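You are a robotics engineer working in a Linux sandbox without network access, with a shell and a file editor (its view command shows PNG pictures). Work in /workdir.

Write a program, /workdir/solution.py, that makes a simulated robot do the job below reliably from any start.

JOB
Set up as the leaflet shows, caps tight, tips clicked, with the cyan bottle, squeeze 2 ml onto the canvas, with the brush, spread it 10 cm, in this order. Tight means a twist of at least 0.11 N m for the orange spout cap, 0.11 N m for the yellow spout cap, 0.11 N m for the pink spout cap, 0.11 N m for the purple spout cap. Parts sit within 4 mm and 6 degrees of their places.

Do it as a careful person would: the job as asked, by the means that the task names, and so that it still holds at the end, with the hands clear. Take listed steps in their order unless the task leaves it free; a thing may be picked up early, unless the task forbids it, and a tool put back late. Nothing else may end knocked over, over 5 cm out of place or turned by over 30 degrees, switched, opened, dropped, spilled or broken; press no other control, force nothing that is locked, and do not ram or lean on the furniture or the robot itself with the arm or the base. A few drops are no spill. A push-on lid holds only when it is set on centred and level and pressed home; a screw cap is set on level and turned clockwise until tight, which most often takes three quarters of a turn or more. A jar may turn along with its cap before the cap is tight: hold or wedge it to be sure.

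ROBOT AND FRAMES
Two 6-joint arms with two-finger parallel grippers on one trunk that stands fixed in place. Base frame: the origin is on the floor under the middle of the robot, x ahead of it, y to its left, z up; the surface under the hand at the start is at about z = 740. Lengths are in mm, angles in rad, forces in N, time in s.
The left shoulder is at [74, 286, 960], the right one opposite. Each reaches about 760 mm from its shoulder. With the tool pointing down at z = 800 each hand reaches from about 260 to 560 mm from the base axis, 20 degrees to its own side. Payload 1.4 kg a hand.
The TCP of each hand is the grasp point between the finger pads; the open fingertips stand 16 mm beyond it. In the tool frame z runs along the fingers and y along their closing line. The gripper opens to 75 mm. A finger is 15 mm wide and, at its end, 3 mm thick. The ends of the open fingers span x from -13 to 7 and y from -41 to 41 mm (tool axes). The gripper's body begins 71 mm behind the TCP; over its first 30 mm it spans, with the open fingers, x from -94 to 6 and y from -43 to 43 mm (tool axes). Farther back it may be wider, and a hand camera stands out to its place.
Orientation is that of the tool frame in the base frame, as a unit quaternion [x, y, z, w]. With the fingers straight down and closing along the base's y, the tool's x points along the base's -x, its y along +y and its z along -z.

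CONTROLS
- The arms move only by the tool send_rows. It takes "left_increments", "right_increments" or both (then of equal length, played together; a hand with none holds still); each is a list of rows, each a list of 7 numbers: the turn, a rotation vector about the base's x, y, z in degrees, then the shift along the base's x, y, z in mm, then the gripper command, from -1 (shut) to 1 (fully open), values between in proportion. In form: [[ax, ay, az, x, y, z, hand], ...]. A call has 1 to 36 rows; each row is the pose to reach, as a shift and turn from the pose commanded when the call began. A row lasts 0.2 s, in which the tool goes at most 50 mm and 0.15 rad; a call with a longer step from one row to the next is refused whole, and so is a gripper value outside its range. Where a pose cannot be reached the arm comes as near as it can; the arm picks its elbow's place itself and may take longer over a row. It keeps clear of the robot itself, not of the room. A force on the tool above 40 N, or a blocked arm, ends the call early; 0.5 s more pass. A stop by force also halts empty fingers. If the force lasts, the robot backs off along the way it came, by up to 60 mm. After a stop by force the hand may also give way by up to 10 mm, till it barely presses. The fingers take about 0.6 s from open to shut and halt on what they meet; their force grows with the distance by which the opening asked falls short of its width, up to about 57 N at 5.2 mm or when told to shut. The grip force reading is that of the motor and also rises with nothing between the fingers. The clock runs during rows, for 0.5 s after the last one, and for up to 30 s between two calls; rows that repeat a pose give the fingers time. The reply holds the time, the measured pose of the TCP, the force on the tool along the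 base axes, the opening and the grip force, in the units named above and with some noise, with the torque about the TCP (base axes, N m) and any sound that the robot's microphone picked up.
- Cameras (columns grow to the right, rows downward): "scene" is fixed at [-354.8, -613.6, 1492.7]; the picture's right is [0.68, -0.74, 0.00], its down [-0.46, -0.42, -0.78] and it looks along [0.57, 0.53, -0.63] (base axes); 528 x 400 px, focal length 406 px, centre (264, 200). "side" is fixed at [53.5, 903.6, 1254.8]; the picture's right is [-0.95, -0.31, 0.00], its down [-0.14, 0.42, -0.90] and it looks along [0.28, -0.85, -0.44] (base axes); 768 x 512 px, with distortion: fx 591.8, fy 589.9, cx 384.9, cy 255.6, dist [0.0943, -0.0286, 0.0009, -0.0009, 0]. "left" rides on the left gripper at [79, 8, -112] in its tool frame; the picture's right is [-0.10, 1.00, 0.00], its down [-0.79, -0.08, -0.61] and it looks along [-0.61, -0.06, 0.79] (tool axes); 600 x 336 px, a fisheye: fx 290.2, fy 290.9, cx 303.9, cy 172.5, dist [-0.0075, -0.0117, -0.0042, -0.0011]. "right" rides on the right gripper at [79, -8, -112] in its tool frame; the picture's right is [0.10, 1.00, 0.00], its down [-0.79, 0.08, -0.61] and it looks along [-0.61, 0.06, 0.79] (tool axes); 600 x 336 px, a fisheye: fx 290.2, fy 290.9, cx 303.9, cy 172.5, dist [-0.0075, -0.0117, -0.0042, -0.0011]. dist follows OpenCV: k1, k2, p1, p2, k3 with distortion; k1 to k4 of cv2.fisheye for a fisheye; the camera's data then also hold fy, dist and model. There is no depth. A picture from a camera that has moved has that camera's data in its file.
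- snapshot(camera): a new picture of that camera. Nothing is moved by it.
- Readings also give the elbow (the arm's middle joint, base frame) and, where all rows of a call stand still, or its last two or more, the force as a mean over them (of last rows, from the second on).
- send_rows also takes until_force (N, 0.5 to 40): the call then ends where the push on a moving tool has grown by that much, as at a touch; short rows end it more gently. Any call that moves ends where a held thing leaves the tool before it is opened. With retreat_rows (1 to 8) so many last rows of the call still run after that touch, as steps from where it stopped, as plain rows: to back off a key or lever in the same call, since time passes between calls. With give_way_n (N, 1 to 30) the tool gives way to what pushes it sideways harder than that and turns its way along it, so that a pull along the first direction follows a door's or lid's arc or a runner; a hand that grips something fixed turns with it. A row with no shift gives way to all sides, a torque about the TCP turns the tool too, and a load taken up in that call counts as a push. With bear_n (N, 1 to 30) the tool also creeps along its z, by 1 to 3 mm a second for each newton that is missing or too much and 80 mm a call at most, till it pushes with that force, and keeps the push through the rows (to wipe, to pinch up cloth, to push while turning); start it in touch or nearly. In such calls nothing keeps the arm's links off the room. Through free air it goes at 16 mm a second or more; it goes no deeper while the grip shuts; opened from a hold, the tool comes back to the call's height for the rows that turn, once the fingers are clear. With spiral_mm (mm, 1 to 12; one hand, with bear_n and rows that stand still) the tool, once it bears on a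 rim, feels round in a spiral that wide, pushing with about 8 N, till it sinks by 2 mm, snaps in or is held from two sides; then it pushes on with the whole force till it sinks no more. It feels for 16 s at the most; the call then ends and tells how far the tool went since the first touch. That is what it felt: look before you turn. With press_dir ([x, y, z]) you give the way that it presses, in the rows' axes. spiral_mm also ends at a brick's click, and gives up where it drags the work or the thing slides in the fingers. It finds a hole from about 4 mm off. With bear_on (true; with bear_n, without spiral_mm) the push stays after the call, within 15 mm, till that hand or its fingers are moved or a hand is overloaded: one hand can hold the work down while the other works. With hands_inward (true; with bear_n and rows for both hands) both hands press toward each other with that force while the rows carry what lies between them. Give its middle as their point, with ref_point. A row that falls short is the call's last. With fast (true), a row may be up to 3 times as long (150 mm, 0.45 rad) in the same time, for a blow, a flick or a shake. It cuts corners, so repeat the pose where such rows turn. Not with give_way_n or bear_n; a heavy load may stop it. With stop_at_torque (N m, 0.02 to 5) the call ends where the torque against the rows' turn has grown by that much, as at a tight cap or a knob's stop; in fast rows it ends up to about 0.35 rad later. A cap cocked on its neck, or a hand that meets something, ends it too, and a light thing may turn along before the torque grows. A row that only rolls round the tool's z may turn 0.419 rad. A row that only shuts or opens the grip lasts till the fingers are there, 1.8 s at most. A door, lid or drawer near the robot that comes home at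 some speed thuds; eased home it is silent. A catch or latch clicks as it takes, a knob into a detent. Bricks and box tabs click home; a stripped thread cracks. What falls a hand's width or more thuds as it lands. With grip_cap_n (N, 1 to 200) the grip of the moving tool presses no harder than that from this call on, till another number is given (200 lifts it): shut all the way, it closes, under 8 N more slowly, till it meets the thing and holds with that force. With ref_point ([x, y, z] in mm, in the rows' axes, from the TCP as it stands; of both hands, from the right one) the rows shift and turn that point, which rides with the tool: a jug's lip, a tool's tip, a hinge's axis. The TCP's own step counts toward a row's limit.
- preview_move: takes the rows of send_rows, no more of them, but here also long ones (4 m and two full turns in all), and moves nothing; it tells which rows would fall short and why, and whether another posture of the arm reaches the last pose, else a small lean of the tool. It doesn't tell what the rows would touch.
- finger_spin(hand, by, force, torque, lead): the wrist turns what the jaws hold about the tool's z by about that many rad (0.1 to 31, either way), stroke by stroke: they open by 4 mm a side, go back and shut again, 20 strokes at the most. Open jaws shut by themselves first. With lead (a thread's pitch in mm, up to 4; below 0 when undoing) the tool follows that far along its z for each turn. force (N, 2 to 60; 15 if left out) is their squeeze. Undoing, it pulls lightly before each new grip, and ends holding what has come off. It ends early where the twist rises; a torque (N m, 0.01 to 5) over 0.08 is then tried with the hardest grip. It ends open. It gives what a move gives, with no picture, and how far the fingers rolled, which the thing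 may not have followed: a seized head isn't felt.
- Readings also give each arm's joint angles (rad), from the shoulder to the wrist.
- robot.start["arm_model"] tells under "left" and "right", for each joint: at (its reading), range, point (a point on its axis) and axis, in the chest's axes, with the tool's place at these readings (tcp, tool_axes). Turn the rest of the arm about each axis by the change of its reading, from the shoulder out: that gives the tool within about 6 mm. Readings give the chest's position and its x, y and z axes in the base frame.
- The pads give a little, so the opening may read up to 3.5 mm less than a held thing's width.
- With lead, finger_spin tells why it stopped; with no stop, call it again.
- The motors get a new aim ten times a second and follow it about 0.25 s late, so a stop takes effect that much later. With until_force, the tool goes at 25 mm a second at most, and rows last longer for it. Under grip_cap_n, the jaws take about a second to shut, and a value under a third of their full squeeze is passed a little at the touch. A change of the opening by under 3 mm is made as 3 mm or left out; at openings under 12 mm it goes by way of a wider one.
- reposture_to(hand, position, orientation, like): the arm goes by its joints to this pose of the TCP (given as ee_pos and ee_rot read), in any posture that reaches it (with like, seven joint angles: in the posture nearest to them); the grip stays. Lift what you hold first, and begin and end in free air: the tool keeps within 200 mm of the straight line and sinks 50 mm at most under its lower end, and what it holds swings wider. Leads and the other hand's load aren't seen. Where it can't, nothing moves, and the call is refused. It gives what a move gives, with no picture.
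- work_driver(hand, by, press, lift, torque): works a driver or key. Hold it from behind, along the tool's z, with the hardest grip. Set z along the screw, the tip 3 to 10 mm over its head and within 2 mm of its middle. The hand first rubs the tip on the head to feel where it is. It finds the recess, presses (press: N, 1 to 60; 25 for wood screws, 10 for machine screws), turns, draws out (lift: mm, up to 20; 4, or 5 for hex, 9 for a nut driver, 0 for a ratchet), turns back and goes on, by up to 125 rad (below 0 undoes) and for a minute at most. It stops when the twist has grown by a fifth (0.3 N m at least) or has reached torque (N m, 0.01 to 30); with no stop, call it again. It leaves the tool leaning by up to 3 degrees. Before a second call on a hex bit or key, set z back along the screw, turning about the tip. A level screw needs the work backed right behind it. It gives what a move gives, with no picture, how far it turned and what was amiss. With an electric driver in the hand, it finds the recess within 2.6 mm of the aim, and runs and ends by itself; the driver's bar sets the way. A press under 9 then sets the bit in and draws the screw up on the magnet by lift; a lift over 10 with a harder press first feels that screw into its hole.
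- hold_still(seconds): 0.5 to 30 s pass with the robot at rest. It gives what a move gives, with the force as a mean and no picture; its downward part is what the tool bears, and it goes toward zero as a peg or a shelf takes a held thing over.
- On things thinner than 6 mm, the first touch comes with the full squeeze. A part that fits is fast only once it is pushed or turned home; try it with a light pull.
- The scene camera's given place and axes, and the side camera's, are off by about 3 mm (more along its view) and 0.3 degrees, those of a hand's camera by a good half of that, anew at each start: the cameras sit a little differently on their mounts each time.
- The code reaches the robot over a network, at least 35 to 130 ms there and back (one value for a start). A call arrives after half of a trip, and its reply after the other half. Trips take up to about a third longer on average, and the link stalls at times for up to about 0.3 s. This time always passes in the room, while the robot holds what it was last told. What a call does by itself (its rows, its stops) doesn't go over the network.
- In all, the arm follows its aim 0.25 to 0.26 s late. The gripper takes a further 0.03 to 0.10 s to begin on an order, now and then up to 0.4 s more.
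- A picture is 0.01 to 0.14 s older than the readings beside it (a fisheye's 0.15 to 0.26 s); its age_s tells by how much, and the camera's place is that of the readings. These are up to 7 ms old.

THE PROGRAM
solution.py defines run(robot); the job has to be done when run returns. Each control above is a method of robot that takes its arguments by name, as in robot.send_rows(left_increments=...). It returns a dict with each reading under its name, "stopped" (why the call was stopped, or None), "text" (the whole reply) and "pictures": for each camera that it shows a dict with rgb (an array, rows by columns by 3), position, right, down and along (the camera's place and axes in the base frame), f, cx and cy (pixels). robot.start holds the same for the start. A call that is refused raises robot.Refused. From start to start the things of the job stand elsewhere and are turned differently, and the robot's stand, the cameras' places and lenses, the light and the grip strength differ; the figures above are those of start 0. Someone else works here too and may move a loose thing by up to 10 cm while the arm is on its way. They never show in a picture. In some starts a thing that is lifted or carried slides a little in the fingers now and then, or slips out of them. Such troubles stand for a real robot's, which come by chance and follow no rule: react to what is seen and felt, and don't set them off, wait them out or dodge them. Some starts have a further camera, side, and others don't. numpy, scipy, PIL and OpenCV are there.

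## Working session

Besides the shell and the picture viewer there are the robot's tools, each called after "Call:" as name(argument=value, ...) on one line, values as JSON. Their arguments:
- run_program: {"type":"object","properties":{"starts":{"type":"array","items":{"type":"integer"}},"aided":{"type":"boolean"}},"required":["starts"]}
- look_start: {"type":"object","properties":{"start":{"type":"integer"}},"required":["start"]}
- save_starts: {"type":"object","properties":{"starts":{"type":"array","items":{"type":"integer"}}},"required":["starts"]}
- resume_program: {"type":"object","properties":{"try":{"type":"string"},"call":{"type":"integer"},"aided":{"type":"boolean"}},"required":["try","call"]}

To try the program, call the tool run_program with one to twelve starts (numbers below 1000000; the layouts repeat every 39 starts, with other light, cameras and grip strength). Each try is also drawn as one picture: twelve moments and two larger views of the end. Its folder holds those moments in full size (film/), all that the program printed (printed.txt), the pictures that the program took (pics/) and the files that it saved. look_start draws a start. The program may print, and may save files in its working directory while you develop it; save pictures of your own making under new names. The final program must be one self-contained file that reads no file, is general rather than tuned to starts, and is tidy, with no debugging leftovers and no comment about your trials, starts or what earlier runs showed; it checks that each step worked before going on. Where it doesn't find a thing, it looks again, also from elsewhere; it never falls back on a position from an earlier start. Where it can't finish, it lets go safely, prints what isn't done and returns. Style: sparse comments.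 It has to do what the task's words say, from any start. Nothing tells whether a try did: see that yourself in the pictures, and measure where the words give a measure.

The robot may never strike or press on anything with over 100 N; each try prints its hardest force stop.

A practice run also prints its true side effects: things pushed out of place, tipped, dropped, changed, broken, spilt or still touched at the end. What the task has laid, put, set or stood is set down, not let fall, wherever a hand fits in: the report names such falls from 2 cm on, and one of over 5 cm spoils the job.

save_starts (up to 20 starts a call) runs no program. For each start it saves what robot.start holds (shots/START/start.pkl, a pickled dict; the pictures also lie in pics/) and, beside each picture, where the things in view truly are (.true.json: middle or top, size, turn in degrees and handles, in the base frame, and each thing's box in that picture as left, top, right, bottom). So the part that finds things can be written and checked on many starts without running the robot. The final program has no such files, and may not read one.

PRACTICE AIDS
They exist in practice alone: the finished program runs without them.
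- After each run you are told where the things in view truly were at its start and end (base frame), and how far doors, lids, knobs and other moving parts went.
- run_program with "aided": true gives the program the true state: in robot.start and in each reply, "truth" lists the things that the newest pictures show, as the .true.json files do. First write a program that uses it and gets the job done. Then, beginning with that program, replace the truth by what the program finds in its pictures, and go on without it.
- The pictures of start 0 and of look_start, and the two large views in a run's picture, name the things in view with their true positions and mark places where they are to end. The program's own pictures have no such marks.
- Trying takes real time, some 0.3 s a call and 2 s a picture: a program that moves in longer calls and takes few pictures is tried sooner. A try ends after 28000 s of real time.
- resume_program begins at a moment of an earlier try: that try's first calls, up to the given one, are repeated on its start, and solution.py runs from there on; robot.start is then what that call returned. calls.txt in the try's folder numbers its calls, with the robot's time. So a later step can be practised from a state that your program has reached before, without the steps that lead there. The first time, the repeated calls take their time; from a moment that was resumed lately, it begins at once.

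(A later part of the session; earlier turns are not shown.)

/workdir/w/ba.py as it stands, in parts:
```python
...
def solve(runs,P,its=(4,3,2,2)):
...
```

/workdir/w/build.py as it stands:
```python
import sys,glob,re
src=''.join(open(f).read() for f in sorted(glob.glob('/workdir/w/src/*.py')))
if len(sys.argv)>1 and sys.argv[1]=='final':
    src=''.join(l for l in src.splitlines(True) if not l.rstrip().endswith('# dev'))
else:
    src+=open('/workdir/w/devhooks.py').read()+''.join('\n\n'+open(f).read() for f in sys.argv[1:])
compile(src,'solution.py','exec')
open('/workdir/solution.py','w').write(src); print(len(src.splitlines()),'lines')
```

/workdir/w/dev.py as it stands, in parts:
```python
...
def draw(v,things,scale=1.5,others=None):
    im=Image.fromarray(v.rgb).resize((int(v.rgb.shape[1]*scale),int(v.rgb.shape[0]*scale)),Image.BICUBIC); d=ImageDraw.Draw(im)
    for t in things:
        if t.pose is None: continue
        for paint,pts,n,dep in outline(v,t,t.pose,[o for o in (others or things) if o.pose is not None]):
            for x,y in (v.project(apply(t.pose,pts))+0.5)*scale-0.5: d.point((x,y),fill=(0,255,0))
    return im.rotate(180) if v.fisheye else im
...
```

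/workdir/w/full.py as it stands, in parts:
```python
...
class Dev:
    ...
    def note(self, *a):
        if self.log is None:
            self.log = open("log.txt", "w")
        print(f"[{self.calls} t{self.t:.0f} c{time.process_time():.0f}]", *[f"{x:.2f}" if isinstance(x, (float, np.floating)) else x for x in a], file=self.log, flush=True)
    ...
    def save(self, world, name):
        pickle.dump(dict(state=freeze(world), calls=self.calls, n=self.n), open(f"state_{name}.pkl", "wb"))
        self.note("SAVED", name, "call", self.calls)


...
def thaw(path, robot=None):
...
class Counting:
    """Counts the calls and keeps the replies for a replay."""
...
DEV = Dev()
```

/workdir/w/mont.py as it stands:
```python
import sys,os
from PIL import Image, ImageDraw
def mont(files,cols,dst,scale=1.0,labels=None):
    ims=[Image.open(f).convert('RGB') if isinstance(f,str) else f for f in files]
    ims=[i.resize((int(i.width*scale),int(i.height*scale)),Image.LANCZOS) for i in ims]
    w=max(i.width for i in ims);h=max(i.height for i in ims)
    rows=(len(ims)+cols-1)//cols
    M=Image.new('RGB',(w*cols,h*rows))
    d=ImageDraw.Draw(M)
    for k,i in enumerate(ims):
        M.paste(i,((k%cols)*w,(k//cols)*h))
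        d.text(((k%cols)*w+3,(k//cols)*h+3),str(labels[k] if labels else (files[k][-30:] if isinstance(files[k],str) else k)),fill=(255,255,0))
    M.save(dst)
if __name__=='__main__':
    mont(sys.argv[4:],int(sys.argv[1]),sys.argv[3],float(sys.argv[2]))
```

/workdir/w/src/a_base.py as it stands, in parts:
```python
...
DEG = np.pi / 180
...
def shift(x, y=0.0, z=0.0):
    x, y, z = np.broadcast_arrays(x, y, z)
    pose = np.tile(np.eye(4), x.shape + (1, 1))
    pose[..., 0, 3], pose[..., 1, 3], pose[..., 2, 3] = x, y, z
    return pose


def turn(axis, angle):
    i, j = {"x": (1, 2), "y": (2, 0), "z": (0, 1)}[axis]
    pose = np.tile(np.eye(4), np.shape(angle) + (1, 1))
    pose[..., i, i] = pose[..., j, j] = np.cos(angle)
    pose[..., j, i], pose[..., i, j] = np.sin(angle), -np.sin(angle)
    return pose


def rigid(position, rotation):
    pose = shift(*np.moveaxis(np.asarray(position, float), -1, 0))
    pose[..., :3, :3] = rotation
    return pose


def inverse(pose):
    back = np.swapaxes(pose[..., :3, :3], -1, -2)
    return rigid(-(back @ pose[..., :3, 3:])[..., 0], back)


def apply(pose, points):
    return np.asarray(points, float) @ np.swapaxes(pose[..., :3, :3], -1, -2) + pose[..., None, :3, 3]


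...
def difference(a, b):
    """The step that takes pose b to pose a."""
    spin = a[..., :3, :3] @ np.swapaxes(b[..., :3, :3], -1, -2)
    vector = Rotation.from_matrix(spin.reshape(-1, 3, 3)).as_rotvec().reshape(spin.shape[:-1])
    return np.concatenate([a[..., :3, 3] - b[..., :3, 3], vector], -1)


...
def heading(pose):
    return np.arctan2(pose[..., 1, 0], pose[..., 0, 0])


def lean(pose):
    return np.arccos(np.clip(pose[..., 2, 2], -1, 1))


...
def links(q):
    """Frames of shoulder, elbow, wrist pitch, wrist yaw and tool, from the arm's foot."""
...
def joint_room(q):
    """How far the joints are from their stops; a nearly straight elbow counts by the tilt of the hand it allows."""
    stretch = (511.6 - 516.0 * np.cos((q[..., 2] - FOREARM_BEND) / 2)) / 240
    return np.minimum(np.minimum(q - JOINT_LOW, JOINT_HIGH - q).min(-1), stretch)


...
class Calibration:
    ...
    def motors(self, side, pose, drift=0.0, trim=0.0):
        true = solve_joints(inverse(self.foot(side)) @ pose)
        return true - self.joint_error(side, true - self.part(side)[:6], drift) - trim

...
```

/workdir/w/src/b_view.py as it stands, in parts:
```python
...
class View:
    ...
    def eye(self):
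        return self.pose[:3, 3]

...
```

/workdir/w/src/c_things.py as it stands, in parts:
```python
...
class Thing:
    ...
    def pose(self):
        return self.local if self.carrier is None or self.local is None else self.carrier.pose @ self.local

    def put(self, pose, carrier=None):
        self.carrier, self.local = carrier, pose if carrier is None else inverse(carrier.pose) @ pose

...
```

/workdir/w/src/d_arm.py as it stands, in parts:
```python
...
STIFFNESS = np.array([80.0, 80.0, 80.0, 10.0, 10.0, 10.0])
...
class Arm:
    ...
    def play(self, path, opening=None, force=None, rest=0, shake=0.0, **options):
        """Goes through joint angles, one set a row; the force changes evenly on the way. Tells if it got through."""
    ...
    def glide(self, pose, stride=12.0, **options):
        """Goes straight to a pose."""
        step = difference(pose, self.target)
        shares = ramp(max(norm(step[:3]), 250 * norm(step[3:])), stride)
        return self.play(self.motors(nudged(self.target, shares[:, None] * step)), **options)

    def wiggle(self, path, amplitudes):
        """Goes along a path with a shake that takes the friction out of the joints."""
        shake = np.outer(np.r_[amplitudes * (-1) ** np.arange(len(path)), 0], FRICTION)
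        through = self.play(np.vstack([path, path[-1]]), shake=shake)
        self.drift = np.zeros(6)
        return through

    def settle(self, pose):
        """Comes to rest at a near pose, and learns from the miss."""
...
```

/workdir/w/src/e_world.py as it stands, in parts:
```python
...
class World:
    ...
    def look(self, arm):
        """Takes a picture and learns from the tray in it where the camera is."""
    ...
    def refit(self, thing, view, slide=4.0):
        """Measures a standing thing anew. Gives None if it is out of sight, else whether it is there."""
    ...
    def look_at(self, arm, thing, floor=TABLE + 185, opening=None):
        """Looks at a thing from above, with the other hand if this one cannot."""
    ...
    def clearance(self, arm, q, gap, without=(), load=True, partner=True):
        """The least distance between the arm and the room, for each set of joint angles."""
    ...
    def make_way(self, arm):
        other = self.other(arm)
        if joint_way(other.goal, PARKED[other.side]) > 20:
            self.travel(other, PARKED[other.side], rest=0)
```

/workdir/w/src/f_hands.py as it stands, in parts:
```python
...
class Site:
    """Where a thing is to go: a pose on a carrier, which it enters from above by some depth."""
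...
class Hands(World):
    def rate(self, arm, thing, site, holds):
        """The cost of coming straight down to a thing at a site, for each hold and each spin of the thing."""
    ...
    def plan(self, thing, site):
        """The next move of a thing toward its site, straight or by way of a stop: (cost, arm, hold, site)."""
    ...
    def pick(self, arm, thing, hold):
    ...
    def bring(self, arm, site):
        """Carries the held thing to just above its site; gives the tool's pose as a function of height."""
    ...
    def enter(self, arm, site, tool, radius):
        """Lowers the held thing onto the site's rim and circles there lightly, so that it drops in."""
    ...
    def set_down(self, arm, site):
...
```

View /workdir/start0/pics/000_scene.png

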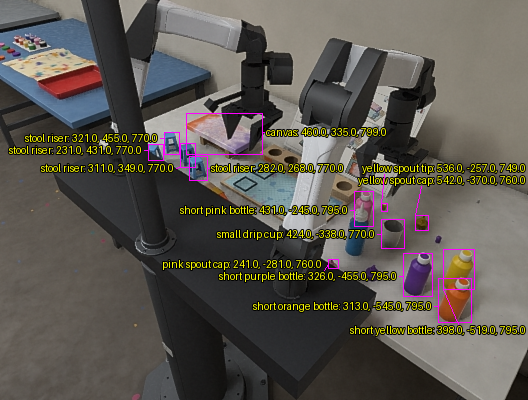

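```bash
cd /workdir; sed -n 152,184p runs/013_start0/log.txt | cut -c1-260; echo; sed -n 281,352p runs/013_start0/log.txt | cut -c1-260
```

```text
[56 t138 c32] at grasp [-1.51  0.18  0.5 ]
[57 t140 c32]   sent l lag [ 1.  1.  0. -5. -2.  1.] miss [ 0.7  0.2 -1. ] gap 35.30 gf 21.30 F [-0.76, 0.24, 0.71] T [0.02, -0.03, 0.01] {'grip_cap_n': 25.0} 
[58 t142 c32]   sent l lag [ 1.  0. -8.  4. -1.  3.] miss [2.  0.2 0.6] gap 35.30 gf 21.60 F [0.4, 0.7, -1.5] T [-0.01, -0.03, -0.01]  
[59 t147 c33]   sent l lag [-3.  3. -5.  2.  2. -7.] miss [ 0.5 -0.5 -1.2] gap 35.30 gf 21.50 F [-6.9, 3.3, -1.3] T [-0.02, -0.02, -0.03]  
[60 t147 c33] tray 0 0.82 8.37 [-0.31  1.06  0.89  0.14 -0.16  0.09]
[60 t147 c33] view 22 left placed tray [372.58  -1.76   0.11]
[60 t147 c33] hold riser 0.77 72.00 [-0.22 -0.89 -0.14  0.29 -0.13 -0.13] [0.42 0.19 0.79 0.17 0.52 0.25]
[61 t151 c33]   sent l lag [ 0.  0. -4.  0. -3.  4.] miss [ 1.3  0.2 -0.3] gap 35.30 gf 21.10 F [-1.1, 0.8, 0.2] T [-0.01, -0.04, -0.02]  
[61 t151 c33] settle [ 1.4   0.18 -0.35 -6.75 -1.77 -2.12]
[62 t151 c33] tray 0 0.81 6.46 [-0.41  0.79  0.71  0.14 -0.12  0.05]
[62 t151 c33] view 23 left placed tray [372.61  -1.81   0.1 ]
[62 t151 c33] hold riser 0.64 72.00 [-0.11  0.28 -0.1  -0.04 -0.1  -0.11] [0.29 0.2  0.39 0.19 0.34 0.25]
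[62 t151 c33] hover [-1.54  0.21  8.34] 0.38
[63 t154 c33]   sent l lag [-1.  3. -6.  5. -2.  4.] miss [-0.2  0.2 -0.5] gap 35.30 gf 21.60 F [-0.4, 0.2, 0.4] T [0.03, -0.06, 0.01]  
[63 t154 c33] settle [-0.13  0.2  -0.54 -0.47  3.26 -2.08]
[64 t154 c33] tray 0 0.83 4.44 [-0.11  0.49  0.62  0.11 -0.13  0.03]
[64 t154 c33] view 24 left placed tray [372.59  -1.81   0.09]
[64 t154 c33] hold riser 0.60 73.00 [-0.12  0.22 -0.03 -0.1  -0.15 -0.08] [0.3  0.18 0.39 0.22 0.35 0.24]
[64 t154 c33] hover [ 0.94 -0.71  8.65] 0.31
[65 t160 c33]   sent l lag [ -1.  15.   7. -16.   5.  -0.] miss [-0.5  1.1 -8.3] gap 35.30 gf 21.60 F [-0.2, 0.8, 2.7] T [-0.04, 0.01, -0.02]  
[65 t160 c33] entered [ 0.43 -1.07  5.31]
[66 t161 c33]   sent l lag [ -3.  19.  10. -19.   7.  -1.] miss [-0.8  0.7 -8.1] gap 35.30 gf 21.30 F [-0.5, 0.7, 4.7] T [-0.05, 0.02, 0.02]  
[66 t161 c33] down [ 0.72 -0.68  5.11 -0.43 -0.11 -0.15]
[67 t161 c33] tray 0 0.80 4.76 [ 0.05  0.4   0.94  0.04 -0.08  0.05]
[67 t161 c33] view 25 left placed tray [372.54  -1.8    0.09]
[67 t161 c33] hold riser 0.66 73.00 [ 0.12  0.12 -0.32  0.    0.08 -0.1 ] [0.37 0.18 0.66 0.23 0.49 0.24]
[68 t163 c33]   sent l lag [ -3.  20.  13. -27.   9.  -2.] miss [-0.2  0.6 -9.4] gap 47.20 gf 0.10 F [-2.37, 1.23, -0.01] T [0.03, 0.02, -0.02]  
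[69 t165 c33]   sent l lag [ 0. -9. -3.  5.  1. -1.] miss [1.4 0.6 3.3] gap 47.20 gf 0.00 F [7.3, -2.6, -0.7] T [0.0, 0.02, -0.03]  
[70 t166 c33]   sent l lag [-2. -6. -3.  6.  4.  5.] miss [0.6 0.7 2.6] gap 47.20 gf 0.00 F [1.8, -0.7, -0.5] T [-0.03, -0.04, 0.03]  
[71 t166 c33] tray 0 0.86 0.67 [-0.01  0.14  0.32  0.02 -0.06 -0.03]
[71 t166 c33] view 26 left placed tray [372.58  -1.88   0.09]
[71 t166 c34] refit riser 0.77 96.00 [ 1.19  3.93  0.06 -0.02  0.01  5.63] [0.34 0.27]
[71 t166 c34] placed riser [ 1.79  2.35  0.06 -0.    0.02 95.59]

[116 t267 c37] at grasp [-0.69  0.68  0.85]
[117 t268 c37]   sent r lag [-3.  1.  3. -0.  4.  1.] miss [-0.9  0.7 -1.6] gap 23.00 gf 27.10 F [-0.37, 0.07, 1.0] T [-0.04, -0.05, 0.02] {'grip_cap_n': 30.0} 
[118 t270 c37]   sent r lag [ -5. -17.  -8. -15.   3.  -2.] miss [ 0.8 -1.9  4.7] gap 23.00 gf 27.40 F [0.3, -1.7, -5.6] T [-0.02, -0.07, 0.05]  
[119 t275 c37]   sent r lag [  4.  -0. -14. -21.  -0.  -7.] miss [ -20.   478.9 -100.1] gap 23.00 gf 27.10 F [-4.6, -0.5, -4.1] T [0.05, -0.02, -0.02]  
[120 t280 c37]   sent r lag [ -3.  -6.   2. -33.   5.  -8.] miss [ 1.7  0.2 -1.9] gap 23.00 gf 27.40 F [0.3, 0.5, -1.3] T [0.03, 0.05, -0.01]  
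[121 t280 c37] view 41 right - tray [371.52  -1.77   0.16]
[121 t280 c37] hold orange bottle 0.88 70.00 [ 2.41 -1.   -3.39  0.25  1.5  -0.3 ] [1.16 1.07 0.37 0.62 0.67 0.3 ]
[122 t284 c37]   sent r lag [  1. -13. -11. -20.  -3.   3.] miss [1.3 2.1 5.7] gap 23.00 gf 27.10 F [-3.8, -3.6, -1.5] T [0.04, -0.06, -0.05]  
[122 t284 c37] settle [ 1.32  2.12  5.72 10.16 -9.34 -1.66]
[123 t284 c37] view 42 right - tray [371.52  -1.77   0.16]
[123 t284 c38] hold orange bottle 0.83 70.00 [ 0.19 -0.01 -0.37  0.02  0.15  0.01] [0.66 0.62 0.23 0.33 0.34 0.3 ]
[123 t284 c38] hover [-1.74 -3.13 22.98] 1.01
[124 t288 c38]   sent r lag [ -2. -15.  -1. -28.   1.   1.] miss [ 0.6 -1.3 -0.8] gap 23.00 gf 27.40 F [-0.3, -1.0, -1.4] T [0.0, 0.04, 0.0]  
[124 t288 c38] settle [ 0.63 -1.28 -0.75  2.51 -0.48  0.63]
[125 t288 c38] view 43 right - tray [371.52  -1.77   0.16]
[125 t288 c38] hold orange bottle 0.85 69.00 [ 0.11 -0.03 -0.3   0.04  0.13 -0.04] [0.66 0.62 0.23 0.32 0.34 0.3 ]
[125 t288 c38] hover [ 0.21  0.67 29.81] 0.33
[126 t293 c38]   sent r lag [ -1.  -4.  -8. -19.   7.   2.] miss [-1.1 -0.1 -5.3] gap 23.00 gf 27.00 F [-0.1, -0.5, -0.6] T [-0.01, 0.0, -0.02]  
[126 t293 c38] entered [ 1.08  0.03 21.85]
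[127 t295 c38]   sent r lag [-0. 31.  9. 32.  7.  4.] miss [ -6.2  -4.2 -22.8] gap 23.00 gf 27.50 F [-0.6, 0.0, 3.7] T [-0.1, 0.07, 0.0]  
[127 t295 c38] down [ 6.13  4.13 19.79  1.95 -2.45 -0.29]
[128 t295 c38] view 44 right - tray [371.52  -1.77   0.16]
[128 t295 c38] hold orange bottle 0.88 67.00 [ 1.93  0.02 -2.23  0.01  1.19  0.01] [1.03 0.95 0.25 0.52 0.57 0.3 ]
[129 t296 c38]   sent r lag [  0.  31. -11.  35.   6.   0.] miss [ -3.   -1.  -15.6] gap 36.00 gf 0.00 F [-1.06, -0.67, 2.2] T [0.04, -0.11, -0.02]  
[130 t298 c38]   sent r lag [ -0. -12.   3.  -9.   7.  -1.] miss [0.5 1.9 6.6] gap 36.00 gf 0.00 F [0.7, 0.8, -1.1] T [0.02, -0.03, -0.02]  
[131 t300 c38]   sent r lag [ 0.  5.  1.  1.  3. -2.] miss [-1.2 -0.  -3.9] gap 36.00 gf 0.00 F [0.6, -0.4, 0.7] T [-0.06, 0.05, -0.05]  
[132 t300 c38] view 45 right - tray [371.52  -1.77   0.16]
[132 t300 c38] refit orange bottle 0.00 71.00 [0. 0. 0. 0. 0. 0.] [4. 4.]
[132 t300 c38] placed orange bottle [ 9.61  6.42  0.    0.    0.   99.65]
[132 t300 c38] plan yellow bottle 1.40 right direct 42.00
[133 t306 c38]   sent r lag [-3. -9.  6.  1.  3. -2.] miss [-1.9  0.2  1.6] gap 36.00 gf 0.10 F [-0.2, 0.5, -0.8] T [-0.01, -0.04, 0.04]  
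[134 t306 c39] view 46 right - tray [371.52  -1.77   0.16]
[134 t306 c39] refit yellow bottle 0.81 130.00 [ 0.54 -0.45  0.05 -0.01  0.02  0.  ] [0.95 0.88]
[134 t306 c39] plan yellow bottle 1.40 right direct 42.00
[135 t310 c39]   sent r lag [-1.  4.  6. -9.  5. -5.] miss [-0.2  0.4 -2.7] gap 36.00 gf 0.20 F [0.2, 0.1, 0.8] T [0.02, 0.01, 0.0]  
[136 t310 c39] view 47 right - tray [371.52  -1.77   0.16]
[136 t310 c39] refit yellow bottle 0.88 99.00 [-1.53  0.43  0.05 -0.01  0.01 -0.  ] [0.92 0.78]
[137 t315 c39]   sent r lag [-1. -1. -3. -1.  0. -3.] miss [ 0.6 -1.1  0.9] gap 36.00 gf 0.10 F [-0.6, -0.4, -1.3] T [0.0, 0.01, 0.0]  
[137 t315 c39] settle [ 0.69 -1.12  0.95 -3.19 -2.09  1.9 ]
[138 t316 c39]   sent r lag [ 1.  4.  3. -5. -1. -3.] miss [-0.4  0.9 -2.2] gap 36.00 gf 0.00 F [2.3, -1.7, 0.6] T [0.1, 0.1, -0.04]  
[138 t316 c39] at grasp [-0.21  0.77  0.35]
[139 t318 c39]   sent r lag [-1.  4. -8.  8.  2. -4.] miss [ 0.3 -0.  -0.6] gap 23.00 gf 26.20 F [1.12, -0.42, 0.41] T [0.05, 0.01, -0.03] {'grip_cap_n': 30.0} 
[140 t319 c39]   sent r lag [ -1. -15.  -8. -14.   2.  -4.] miss [ 1.4 -0.9  4.3] gap 23.00 gf 25.70 F [1.0, -0.5, -2.3] T [-0.03, -0.05, -0.01]  
[141 t327 c39]   sent r lag [ -1.  -3.   5. -32.  -1.  -3.] miss [ 1.   0.3 -4.3] gap 23.00 gf 26.50 F [6.6, 4.4, -0.3] T [-0.04, 0.08, 0.02]  
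[142 t327 c39] view 48 right - tray [371.52  -1.77   0.16]
[142 t327 c39] hold yellow bottle 0.83 74.00 [ 2.74 -1.23 -2.18  0.42  1.1  -0.32] [1.13 1.06 0.49 0.59 0.63 0.3 ]
[143 t331 c39]   sent r lag [  1.  -9. -11. -14.  -1.  -1.] miss [0.8 1.5 3. ] gap 23.00 gf 26.00 F [-0.4, -1.5, -2.1] T [0.0, -0.02, 0.03]  
[143 t331 c39] settle [ 0.89  1.48  3.    3.69 -6.29  0.83]
[144 t331 c39] view 49 right - tray [371.52  -1.77   0.16]
[144 t331 c40] hold yellow bottle 0.80 74.00 [ 0.06 -0.18 -0.13  0.11 -0.01 -0.07] [0.63 0.6  0.27 0.32 0.33 0.3 ]
[144 t331 c40] hover [-0.63 -2.21 25.88] 0.49
[145 t335 c40]   sent r lag [  2. -13.  -7. -21.  -3.   1.] miss [0.3 1.  1.9] gap 23.00 gf 26.60 F [-0.1, -0.4, -1.1] T [-0.03, 0.01, 0.02]  
[145 t335 c40] settle [ 0.33  1.    1.98  4.49 -6.19 -2.04]
[146 t335 c40] view 50 right - tray [371.52  -1.77   0.16]
[146 t335 c40] hold yellow bottle 0.81 74.00 [ 0.05 -0.06 -0.18  0.07  0.03 -0.03] [0.63 0.6  0.27 0.32 0.33 0.3 ]
[146 t335 c40] hover [-0.4  -1.29 27.11] 0.47
[147 t338 c40]   sent r lag [  2. -11.  -4. -22.  -1.  -1.] miss [-0.3  0.4 -0.6] gap 23.00 gf 25.90 F [-1.1, -0.8, -2.1] T [0.02, -0.02, -0.01]  
[147 t338 c40] settle [-0.26  0.39 -0.57  0.92 -1.7   2.07]
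[148 t338 c40] view 51 right - tray [371.52  -1.77   0.16]
[148 t338 c40] hold yellow bottle 0.80 74.00 [ 0.07 -0.03 -0.17  0.02  0.03  0.02] [0.63 0.6  0.27 0.31 0.33 0.3 ]
[148 t338 c40] hover [ 0.86 -0.83 29.58] 0.28
[149 t344 c40]   sent r lag [ -0. -11.  -3. -24.   2.  -1.] miss [ 0.3  0.1 -0.1] gap 23.00 gf 25.80 F [-0.4, -0.1, -1.3] T [-0.01, 0.03, -0.01]  
[149 t344 c40] entered [-0.34 -0.09 16.61]
[150 t346 c40]   sent r lag [-1.  7.  8. -8.  5. -3.] miss [ 1.4  0.8 -1.6] gap 23.00 gf 26.50 F [4.2, 2.2, 1.0] T [-0.04, 0.06, 0.01]  
[150 t346 c40] down [-1.49 -0.92 -1.45 -0.47  0.25 -0.25]
[151 t346 c40] view 52 right - tray [371.52  -1.77   0.16]
[151 t346 c40] hold yellow bottle 0.80 73.00 [ 0.59  0.11 -0.55 -0.03  0.26  0.06] [1.02 0.94 0.4  0.52 0.57 0.3 ]
[152 t347 c40]   sent r lag [ 0.  6.  7. -8.  1. -1.] miss [ 1.4  1.2 -1. ] gap 36.00 gf 0.10 F [-0.37, -0.13, 0.86] T [0.0, 0.0, 0.0]  
[153 t349 c40]   sent r lag [  1. -10.  -2.   2.   1.  -2.] miss [-0.4  0.9  4.8] gap 36.00 gf 0.00 F [0.2, 0.7, -1.0] T [0.03, 0.03, -0.03]  
[154 t351 c40]   sent r lag [ 2.  8.  0.  0. -6. -0.] miss [-1.2 -0.3 -5.1] gap 36.00 gf 0.00 F [0.2, 1.0, 1.5] T [-0.03, 0.04, 0.04]  
[155 t351 c40] view 53 right - tray [371.52  -1.77   0.16]
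[155 t351 c40] refit yellow bottle 0.80 67.00 [-0.2  -0.7  -0.05  0.01  0.   -0.  ] [1.26 1.21]
```

```bash
cd /workdir/runs/013_start0/v; python /workdir/w/mont.py 2 0.8 /workdir/w/a.png 041.jpg 042.jpg 043.jpg 044.jpg 045.jpg 049.jpg
```

```text
(no output)
```

View /workdir/w/a.png

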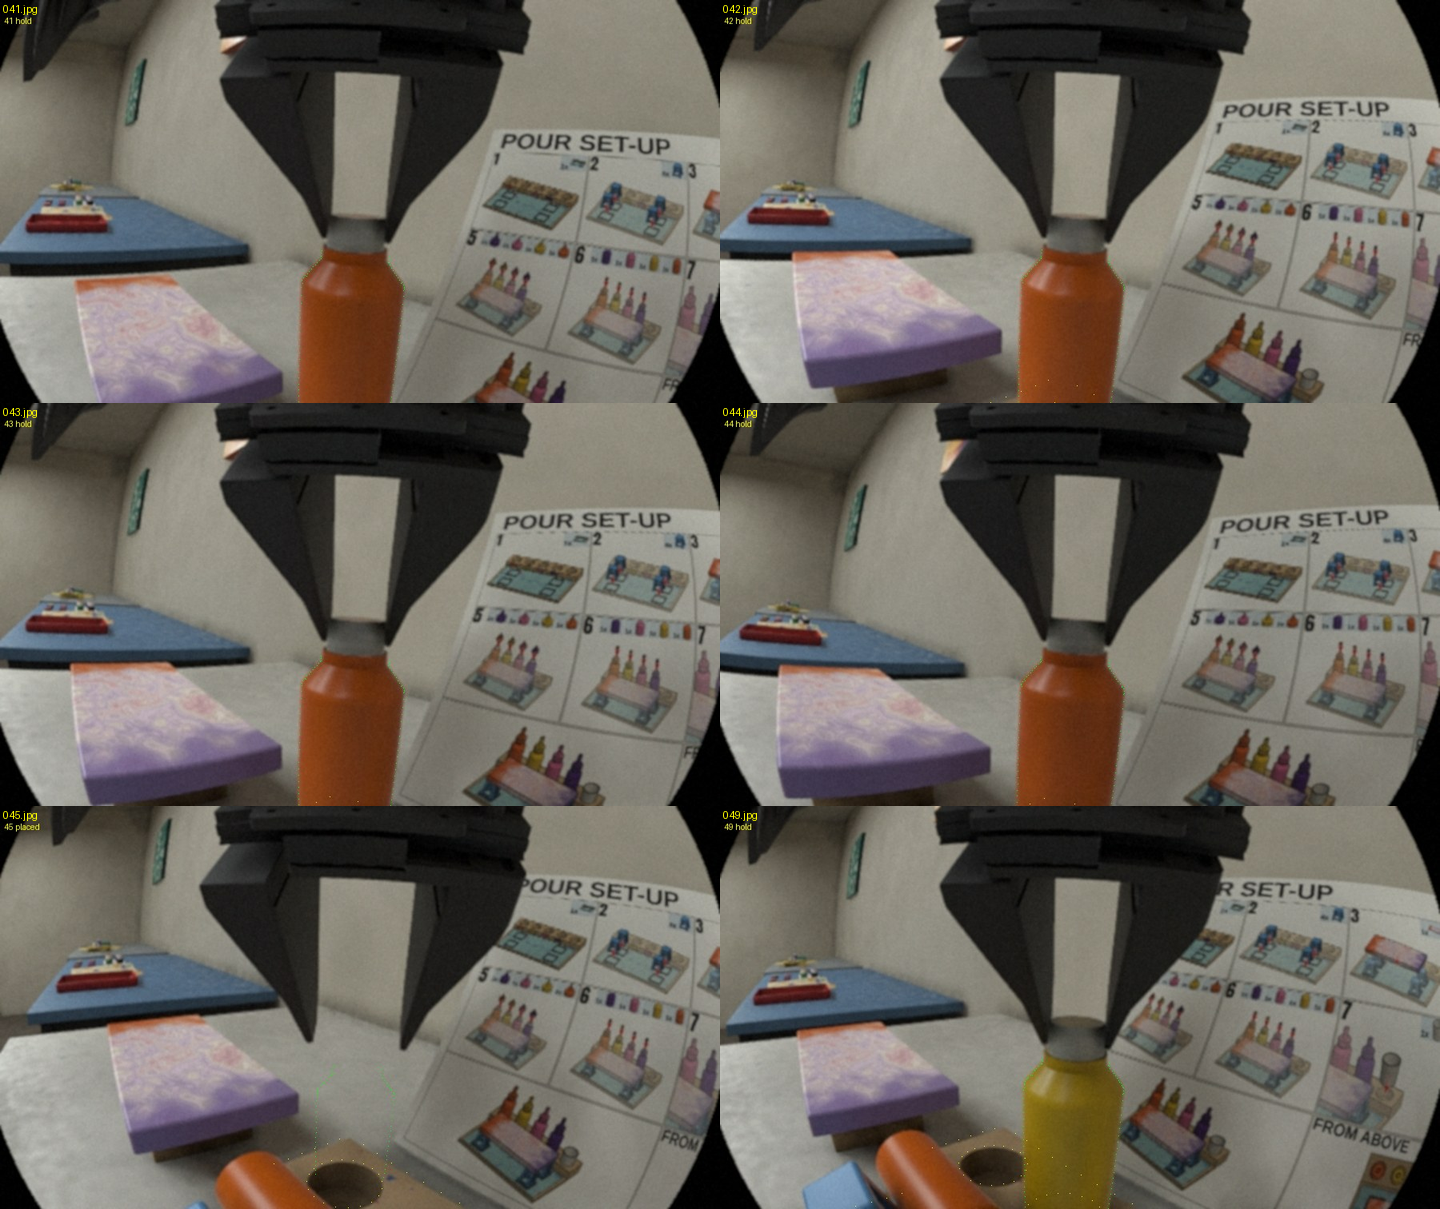

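```bash
cd /workdir/w; cat > x4.py <<'EOF'
def wrench(arm, about):
    """force and torque (about a point) that the joint springs exert"""
    q = arm.q
    T = links(q[None] + np.vstack([np.zeros(6), np.eye(6) * 1e-5]))[-1]
    T = T @ shift(*apply(inverse(arm.pose), about)[0])
    J = difference(T[1:], T[0]) / 1e-5 * (1e-3, 1e-3, 1e-3, 1, 1, 1)
    return np.linalg.solve(J, STIFFNESS * (arm.aim - arm.bias - arm.q))


def run(robot):
    w = thaw("/workdir/runs/013_start1/state_bottles.pkl", Counting(robot)); w.__class__ = Hands
    k = 2
    cap, bottle = w.caps[k], w.bottles[k]
    site = Site(bottle, shift(0, 0, 99), 11)
    for _ in range(3):
        _, arm, hold, end = w.plan(cap, site)
        w.refit(cap, w.look_at(arm, cap))
        _, arm, hold, end = w.plan(cap, site)
        w.make_way(arm)
        w.pick(arm, cap, hold)
        if end is site: break
        w.set_down(arm, end)
    cost = w.rate(arm, cap, site, inverse(cap.local)[None])[0]
    DEV.note("costs", cost)
    tool = w.bring(arm, site)
    view = w.look(arm); w.refit(bottle, view, 1.0); DEV.draw(w, view, "b", [bottle, cap])
    arm.settle(tool(site.depth + 5))
    view = w.look(arm); w.refit(bottle, view, 1.0); DEV.draw(w, view, "b", [bottle, cap])
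    DEV.save(w, "hover")
    w.enter(arm, site, tool, 1.5)
    arm.glide(tool(0), 3.0, force=(0, 0, -3), rest=1)
    DEV.note("down", difference(arm.pose, tool(0)) * (1, 1, 1, 57.3, 57.3, 57.3))
    view = w.look(arm); DEV.draw(w, view, "b", [bottle, cap])
    DEV.save(w, "on")
EOF
python build.py x4.py
```

```text
1487 lines
```

Call:
resume_program(try="013_start1", call=193)

```text
start 1: the program ran to its end; ended at 471 s after 18 calls; force stops 0; side effects: pour pink cap is still touched; picture: runs/014_start1/film.png
truly, at the start (base frame, mm): stool riser middle [427.0, 491.0, 770.0], turned -129.0 degrees; stool riser middle [424.0, 570.0, 770.0], turned 57.0 degrees; stool riser middle [367.0, 272.0, 770.0], turned 168.0 degrees; stool riser middle [440.0, 320.0, 770.0], turned 60.0 degrees; canvas middle [560.0, 385.0, 799.0], turned -90.0 degrees; short orange bottle middle [548.0, -437.0, 795.0], turned -68.0 degrees; short yellow bottle middle [400.0, -487.0, 795.0], turned -136.0 degrees; short pink bottle middle [364.0, -237.0, 795.0], turned -160.0 degrees; short purple bottle middle [344.0, -370.0, 795.0], turned -87.0 degrees; small drip cup middle [323.0, -457.0, 770.0], turned 76.0 degrees; orange spout cap middle [346.0, -111.0, 760.0], turned -173.0 degrees; orange spout tip middle [419.0, -281.0, 749.0], turned 124.0 degrees; yellow spout cap middle [399.0, -161.0, 760.0], turned 172.0 degrees; yellow spout tip middle [659.0, -169.0, 749.0], turned 133.0 degrees; pink spout cap middle [503.0, -207.0, 760.0], turned 29.0 degrees; pink spout tip middle [625.0, -245.0, 749.0], turned -27.0 degrees
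truly, at the end (base frame, mm): stool riser middle [438.0, -56.0, 788.0], turned 179.0 degrees; stool riser middle [437.0, 154.0, 784.0], turned 0.0 degrees; stool riser middle [521.0, -56.0, 784.0], turned 180.0 degrees; stool riser middle [521.0, 154.0, 784.0], turned 89.0 degrees; canvas middle [560.0, 385.0, 799.0], turned -90.0 degrees; short orange bottle middle [608.0, 186.0, 809.0], turned -19.0 degrees; short yellow bottle middle [608.0, 118.0, 809.0], turned -86.0 degrees; short pink bottle middle [608.0, 50.0, 809.0], turned -111.0 degrees; short purple bottle middle [608.0, -18.0, 809.0], turned -13.0 degrees; small drip cup middle [323.0, -457.0, 770.0], turned 76.0 degrees; orange spout cap middle [346.0, -111.0, 760.0], turned -173.0 degrees; orange spout tip middle [419.0, -281.0, 749.0], turned 124.0 degrees; yellow spout cap middle [399.0, -161.0, 760.0], turned 172.0 degrees; pink spout cap middle [613.0, 53.0, 884.0], turned 49.0 degrees; pink spout tip middle [625.0, -245.0, 749.0], turned -27.0 degrees; purple spout cap middle [608.0, -292.0, 760.0], turned 142.0 degrees
```

```bash
cd /workdir; cut -c1-260 runs/014_start1/log.txt; cd runs/014_start1/v; ls; python /workdir/w/mont.py 2 0.8 /workdir/w/a.png $(ls | tail -6)
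```

```text
[193 t0 c1] plan pink cap 3.45 right direct 50.00
[194 t434 c1]   sent r lag [-1.  2. -6. 10.  2.  1.] miss [-0.9 -0.7  0. ] gap 36.00 gf 0.00 F [-0.9, 0.5, -0.9] T [0.01, -0.01, -0.01]  
[195 t434 c1] tray 0 0.84 0.33 [-0.02  0.21 -0.26 -0.05  0.01  0.  ]
[195 t434 c1] view 65 right placed tray [482.4   46.14  -0.33]
[195 t434 c1] refit pink cap 1.00 37.00 [-1.83 -1.12 -0.    0.   -0.   -0.  ] [0.53 0.41]
[195 t434 c2] plan pink cap 3.47 right direct 50.00
[196 t441 c2]   sent r lag [ 1.  6.  0. -4. -1.  2.] miss [-0.5 -0.3 -2.9] gap 46.10 gf 0.10 F [-0.1, -0.4, 0.5] T [0.0, 0.05, -0.01]  
[197 t441 c2] view 66 right - tray [482.4   46.14  -0.33]
[197 t441 c2] refit pink cap 0.93 101.00 [ 0.69  0.88 -0.01  0.01  0.    0.  ] [1.01 0.73]
[198 t445 c2]   sent r lag [-1. -2. -1.  4.  4.  1.] miss [-0.2 -0.1 -0.2] gap 46.10 gf 0.00 F [0.3, 0.0, -0.6] T [-0.01, 0.03, 0.02]  
[198 t445 c2] settle [-0.13 -0.08 -0.12  0.58  1.93  0.91]
[199 t446 c2]   sent r lag [-1.  4. -1. -2.  7. -1.] miss [-0.5  0.2 -1.9] gap 46.10 gf 0.10 F [-0.5, 0.5, 0.5] T [0.03, 0.04, 0.0]  
[199 t446 c2] at grasp [-0.59  0.14  0.34]
[200 t448 c2]   sent r lag [-1.  2. -1. -0.  6. -0.] miss [-0.5  0.4 -1.4] gap 31.40 gf 15.00 F [-0.19, 0.02, 0.63] T [0.03, 0.0, 0.01] {'grip_cap_n': 15.0} 
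[201 t450 c2]   sent r lag [ 1. -9. -5.  8.  2.  1.] miss [1.4 0.9 2.9] gap 31.40 gf 15.10 F [4.5, 1.2, -2.4] T [0.01, -0.01, -0.03]  
[201 t450 c2] costs [8.3   inf  inf  inf  inf  inf  inf  inf  inf  inf  inf  inf  inf  inf  inf  inf  inf  inf  inf  inf  inf  inf  inf  inf  inf  inf  inf  inf  inf  inf  inf 4.27 2.59 2.26 2.34 3.02]
[202 t456 c2]   sent r lag [  4.  10. -13.  10.   2.  -1.] miss [-0.7  2.1 -3.8] gap 31.40 gf 15.30 F [-2.9, -1.8, -0.6] T [0.01, -0.03, 0.04]  
[203 t456 c2] view 67 right - tray [482.4   46.14  -0.33]
[203 t456 c2] hold pink cap 0.81 80.00 [-0.04 -0.14  2.29 -0.02 -1.35  0.03] [0.95 0.61 0.21 0.37 0.53 0.3 ]
[204 t460 c2]   sent r lag [  2.  -2. -11.   7.   1.   1.] miss [0.6 1.4 3.2] gap 31.40 gf 15.30 F [1.2, -0.4, 0.3] T [0.01, -0.03, -0.03]  
[204 t460 c2] settle [ 0.7   1.4   3.29  1.83 -4.9   0.82]
[205 t460 c2] view 68 right - tray [482.4   46.14  -0.33]
[205 t460 c2] hold pink cap 0.84 80.00 [ 0.01 -0.07  0.08 -0.04  0.    0.04] [0.42 0.3  0.16 0.29 0.38 0.3 ]
[205 t460 c2] hover [ 0.38 -0.76 13.12] 0.34
[206 t460 c2] view 69 right - tray [482.4   46.14  -0.33]
[206 t460 c2] refit pink bottle 1.00 68.00 [ 0.23 -0.1   0.03  0.02  0.01 -0.  ] [0.78 0.7 ]
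[207 t464 c2]   sent r lag [ 2.  1. -2. -2. -2. -1.] miss [ 0.1  0.  -2.4] gap 31.40 gf 14.80 F [0.6, 0.9, -0.7] T [0.01, -0.01, 0.05]  
[207 t464 c2] settle [ 0.19  0.06 -2.29 -3.17 -1.78 -0.9 ]
[208 t464 c2] view 70 right - tray [482.4   46.14  -0.33]
[208 t464 c2] refit pink bottle 1.00 64.00 [ 0.05 -0.15  0.03  0.01  0.01 -0.  ] [0.77 0.69]
[208 t464 c2] SAVED hover call 208
[209 t469 c2]   sent r lag [-0. 11. -9. 17.  4. -2.] miss [-1.9 -1.9 -8. ] gap 31.40 gf 15.00 F [-2.8, -2.2, 2.1] T [-0.06, 0.08, 0.08]  
[209 t469 c2] entered [ 1.85  1.83 11.88]
[210 t470 c2]   sent r lag [ 1. 37. 12. 57.  3. -1.] miss [ -2.7  -1.6 -11.3] gap 31.40 gf 15.30 F [0.7, -0.1, 5.7] T [0.05, 0.02, 0.02]  
[210 t470 c2] down [ 2.68  1.54 11.53  0.79 -1.2  -0.07]
[211 t470 c3] view 71 right - tray [482.4   46.14  -0.33]
[211 t470 c3] SAVED on call 211
066.jpg
067.jpg
068.jpg
069.jpg
070.jpg
071.jpg
```

View /workdir/w/a.png

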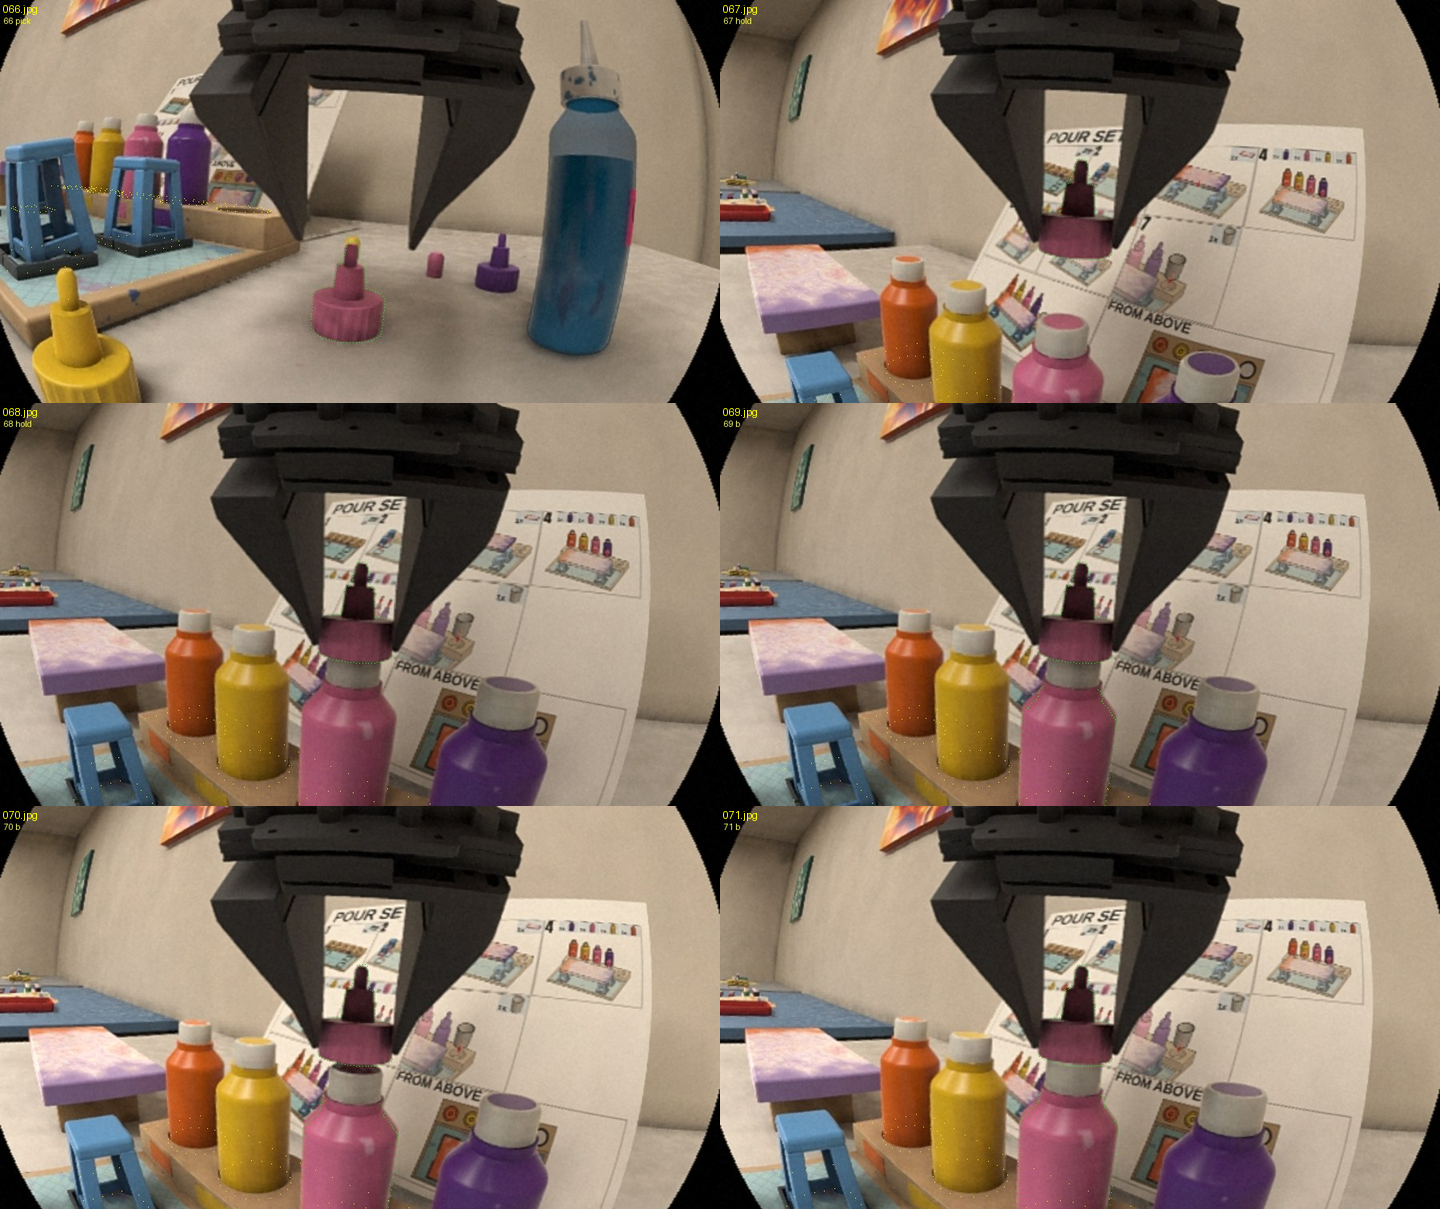

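```bash
cd /workdir/w; cat > xc.py <<'EOF'
def wrench(arm, about):
    q = arm.q
    T = links(q[None] + np.vstack([np.zeros(6), np.eye(6) * 1e-5]))[-1]
    T = T @ shift(*apply(inverse(arm.pose), about)[0])
    J = difference(T[1:], T[0]) / 1e-5 * (1e-3, 1e-3, 1e-3, 1, 1, 1)
    return np.linalg.solve(J, STIFFNESS * (arm.aim - arm.bias - arm.q))
D6 = (1, 1, 1, 57.3, 57.3, 57.3)
EOF
cat > x5.py <<'EOF'
def run(robot):
    w = thaw("/workdir/runs/014_start1/state_on.pkl", Counting(robot)); w.__class__ = Hands
    k = 2
    cap, bottle = w.caps[k], w.bottles[k]
    arm = w.arms[1]
    # true offset is (5, 3): fix the in-hand pose
    p = cap.pose; DEV.note("before", p[:3, 3] - bottle.pose[:3, 3], lean(p) / DEG)
    p[:2, 3] = bottle.pose[:2, 3] + (5, 3); p[2, 3] = bottle.pose[2, 3] + 110
    cap.put(p, arm)
    base = rigid(bottle.pose[:3, 3], (turn("z", heading(p)))[:3, :3])
    def tool(h, a=0.0, x=0.0, y=0.0): return shift(x, y, h) @ base @ turn("z", a * DEG) @ inverse(cap.local)
    def show(tag): 
        d = difference(cap.pose, base) * D6
        DEV.note(tag, d, "W", wrench(arm, cap.pose[:3, 3]))
    angles = np.arange(-60, 61, 5.)
    q = arm.motors(tool(105, angles)); DEV.note("room", np.c_[angles, joint_room(q), w.clearance(arm, q, 40, (bottle,), False)].T)
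    arm.glide(shift(0, 0, 6) @ arm.pose, force=(0, 0, 0))
    arm.settle(tool(115)); show("hover")
    arm.settle(tool(115)); show("hover")
    arm.glide(tool(107), 2.0, rest=1); show("low")
    arm.wiggle(arm.motors(tool(np.linspace(107, 100, 10))), np.full(10, 1.2)); show("wiggled")
    view = w.look(arm); DEV.draw(w, view, "b", [bottle, cap])
    h = difference(cap.pose, base)[2]
    arm.glide(tool(h), force=(0, 0, -5), rest=2); show("pressed 5")
    h = difference(cap.pose, base)[2]
    arm.glide(tool(h), force=(0, 0, -10), rest=2); show("pressed 10")
    view = w.look(arm); DEV.draw(w, view, "b", [bottle, cap])
    DEV.save(w, "pressed")
    h = difference(cap.pose, base)[2]
    for a in (-10, -20):
        arm.play(arm.motors(tool(h, np.linspace(a + 10, a, 4)[1:])), rest=1); show(f"turn {a}")
    view = w.look(arm); DEV.draw(w, view, "b", [bottle, cap])
    DEV.save(w, "turned")
EOF
python build.py xc.py x5.py
```

```text
1495 lines
```

Call:
resume_program(try="014_start1", call=211)

```text
start 1: the program ran to its end; ended at 489 s after 12 calls; force stops 0; side effects: pour pink cap is still touched; picture: runs/015_start1/film.png
truly, at the start (base frame, mm): stool riser middle [427.0, 491.0, 770.0], turned -129.0 degrees; stool riser middle [424.0, 570.0, 770.0], turned 57.0 degrees; stool riser middle [367.0, 272.0, 770.0], turned 168.0 degrees; stool riser middle [440.0, 320.0, 770.0], turned 60.0 degrees; canvas middle [560.0, 385.0, 799.0], turned -90.0 degrees; short orange bottle middle [548.0, -437.0, 795.0], turned -68.0 degrees; short yellow bottle middle [400.0, -487.0, 795.0], turned -136.0 degrees; short pink bottle middle [364.0, -237.0, 795.0], turned -160.0 degrees; short purple bottle middle [344.0, -370.0, 795.0],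 turned -87.0 degrees; small drip cup middle [323.0, -457.0, 770.0], turned 76.0 degrees; orange spout cap middle [346.0, -111.0, 760.0], turned -173.0 degrees; orange spout tip middle [419.0, -281.0, 749.0], turned 124.0 degrees; yellow spout cap middle [399.0, -161.0, 760.0], turned 172.0 degrees; yellow spout tip middle [659.0, -169.0, 749.0], turned 133.0 degrees; pink spout cap middle [503.0, -207.0, 760.0], turned 29.0 degrees; pink spout tip middle [625.0, -245.0, 749.0], turned -27.0 degrees
truly, at the end (base frame, mm): stool riser middle [438.0, -56.0, 788.0], turned 179.0 degrees; stool riser middle [437.0, 154.0, 784.0], turned 0.0 degrees; stool riser middle [521.0, -56.0, 784.0], turned 180.0 degrees; stool riser middle [521.0, 154.0, 784.0], turned 89.0 degrees; canvas middle [560.0, 385.0, 799.0], turned -90.0 degrees; short orange bottle middle [608.0, 186.0, 809.0], turned -19.0 degrees; short yellow bottle middle [608.0, 118.0, 809.0], turned -86.0 degrees; short pink bottle middle [609.0, 50.0, 809.0], turned -111.0 degrees; short purple bottle middle [608.0, -18.0, 809.0], turned -13.0 degrees; small drip cup middle [323.0, -457.0, 770.0], turned 76.0 degrees; orange spout cap middle [346.0, -111.0, 760.0], turned -173.0 degrees; orange spout tip middle [419.0, -281.0, 749.0], turned 124.0 degrees; yellow spout cap middle [399.0, -161.0, 760.0], turned 172.0 degrees; yellow spout tip middle [659.0, -169.0, 749.0], turned 133.0 degrees; pink spout cap middle [609.0, 50.0, 877.0], turned 30.0 degrees; pink spout tip middle [625.0, -245.0, 749.0], turned -27.0 degrees
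```

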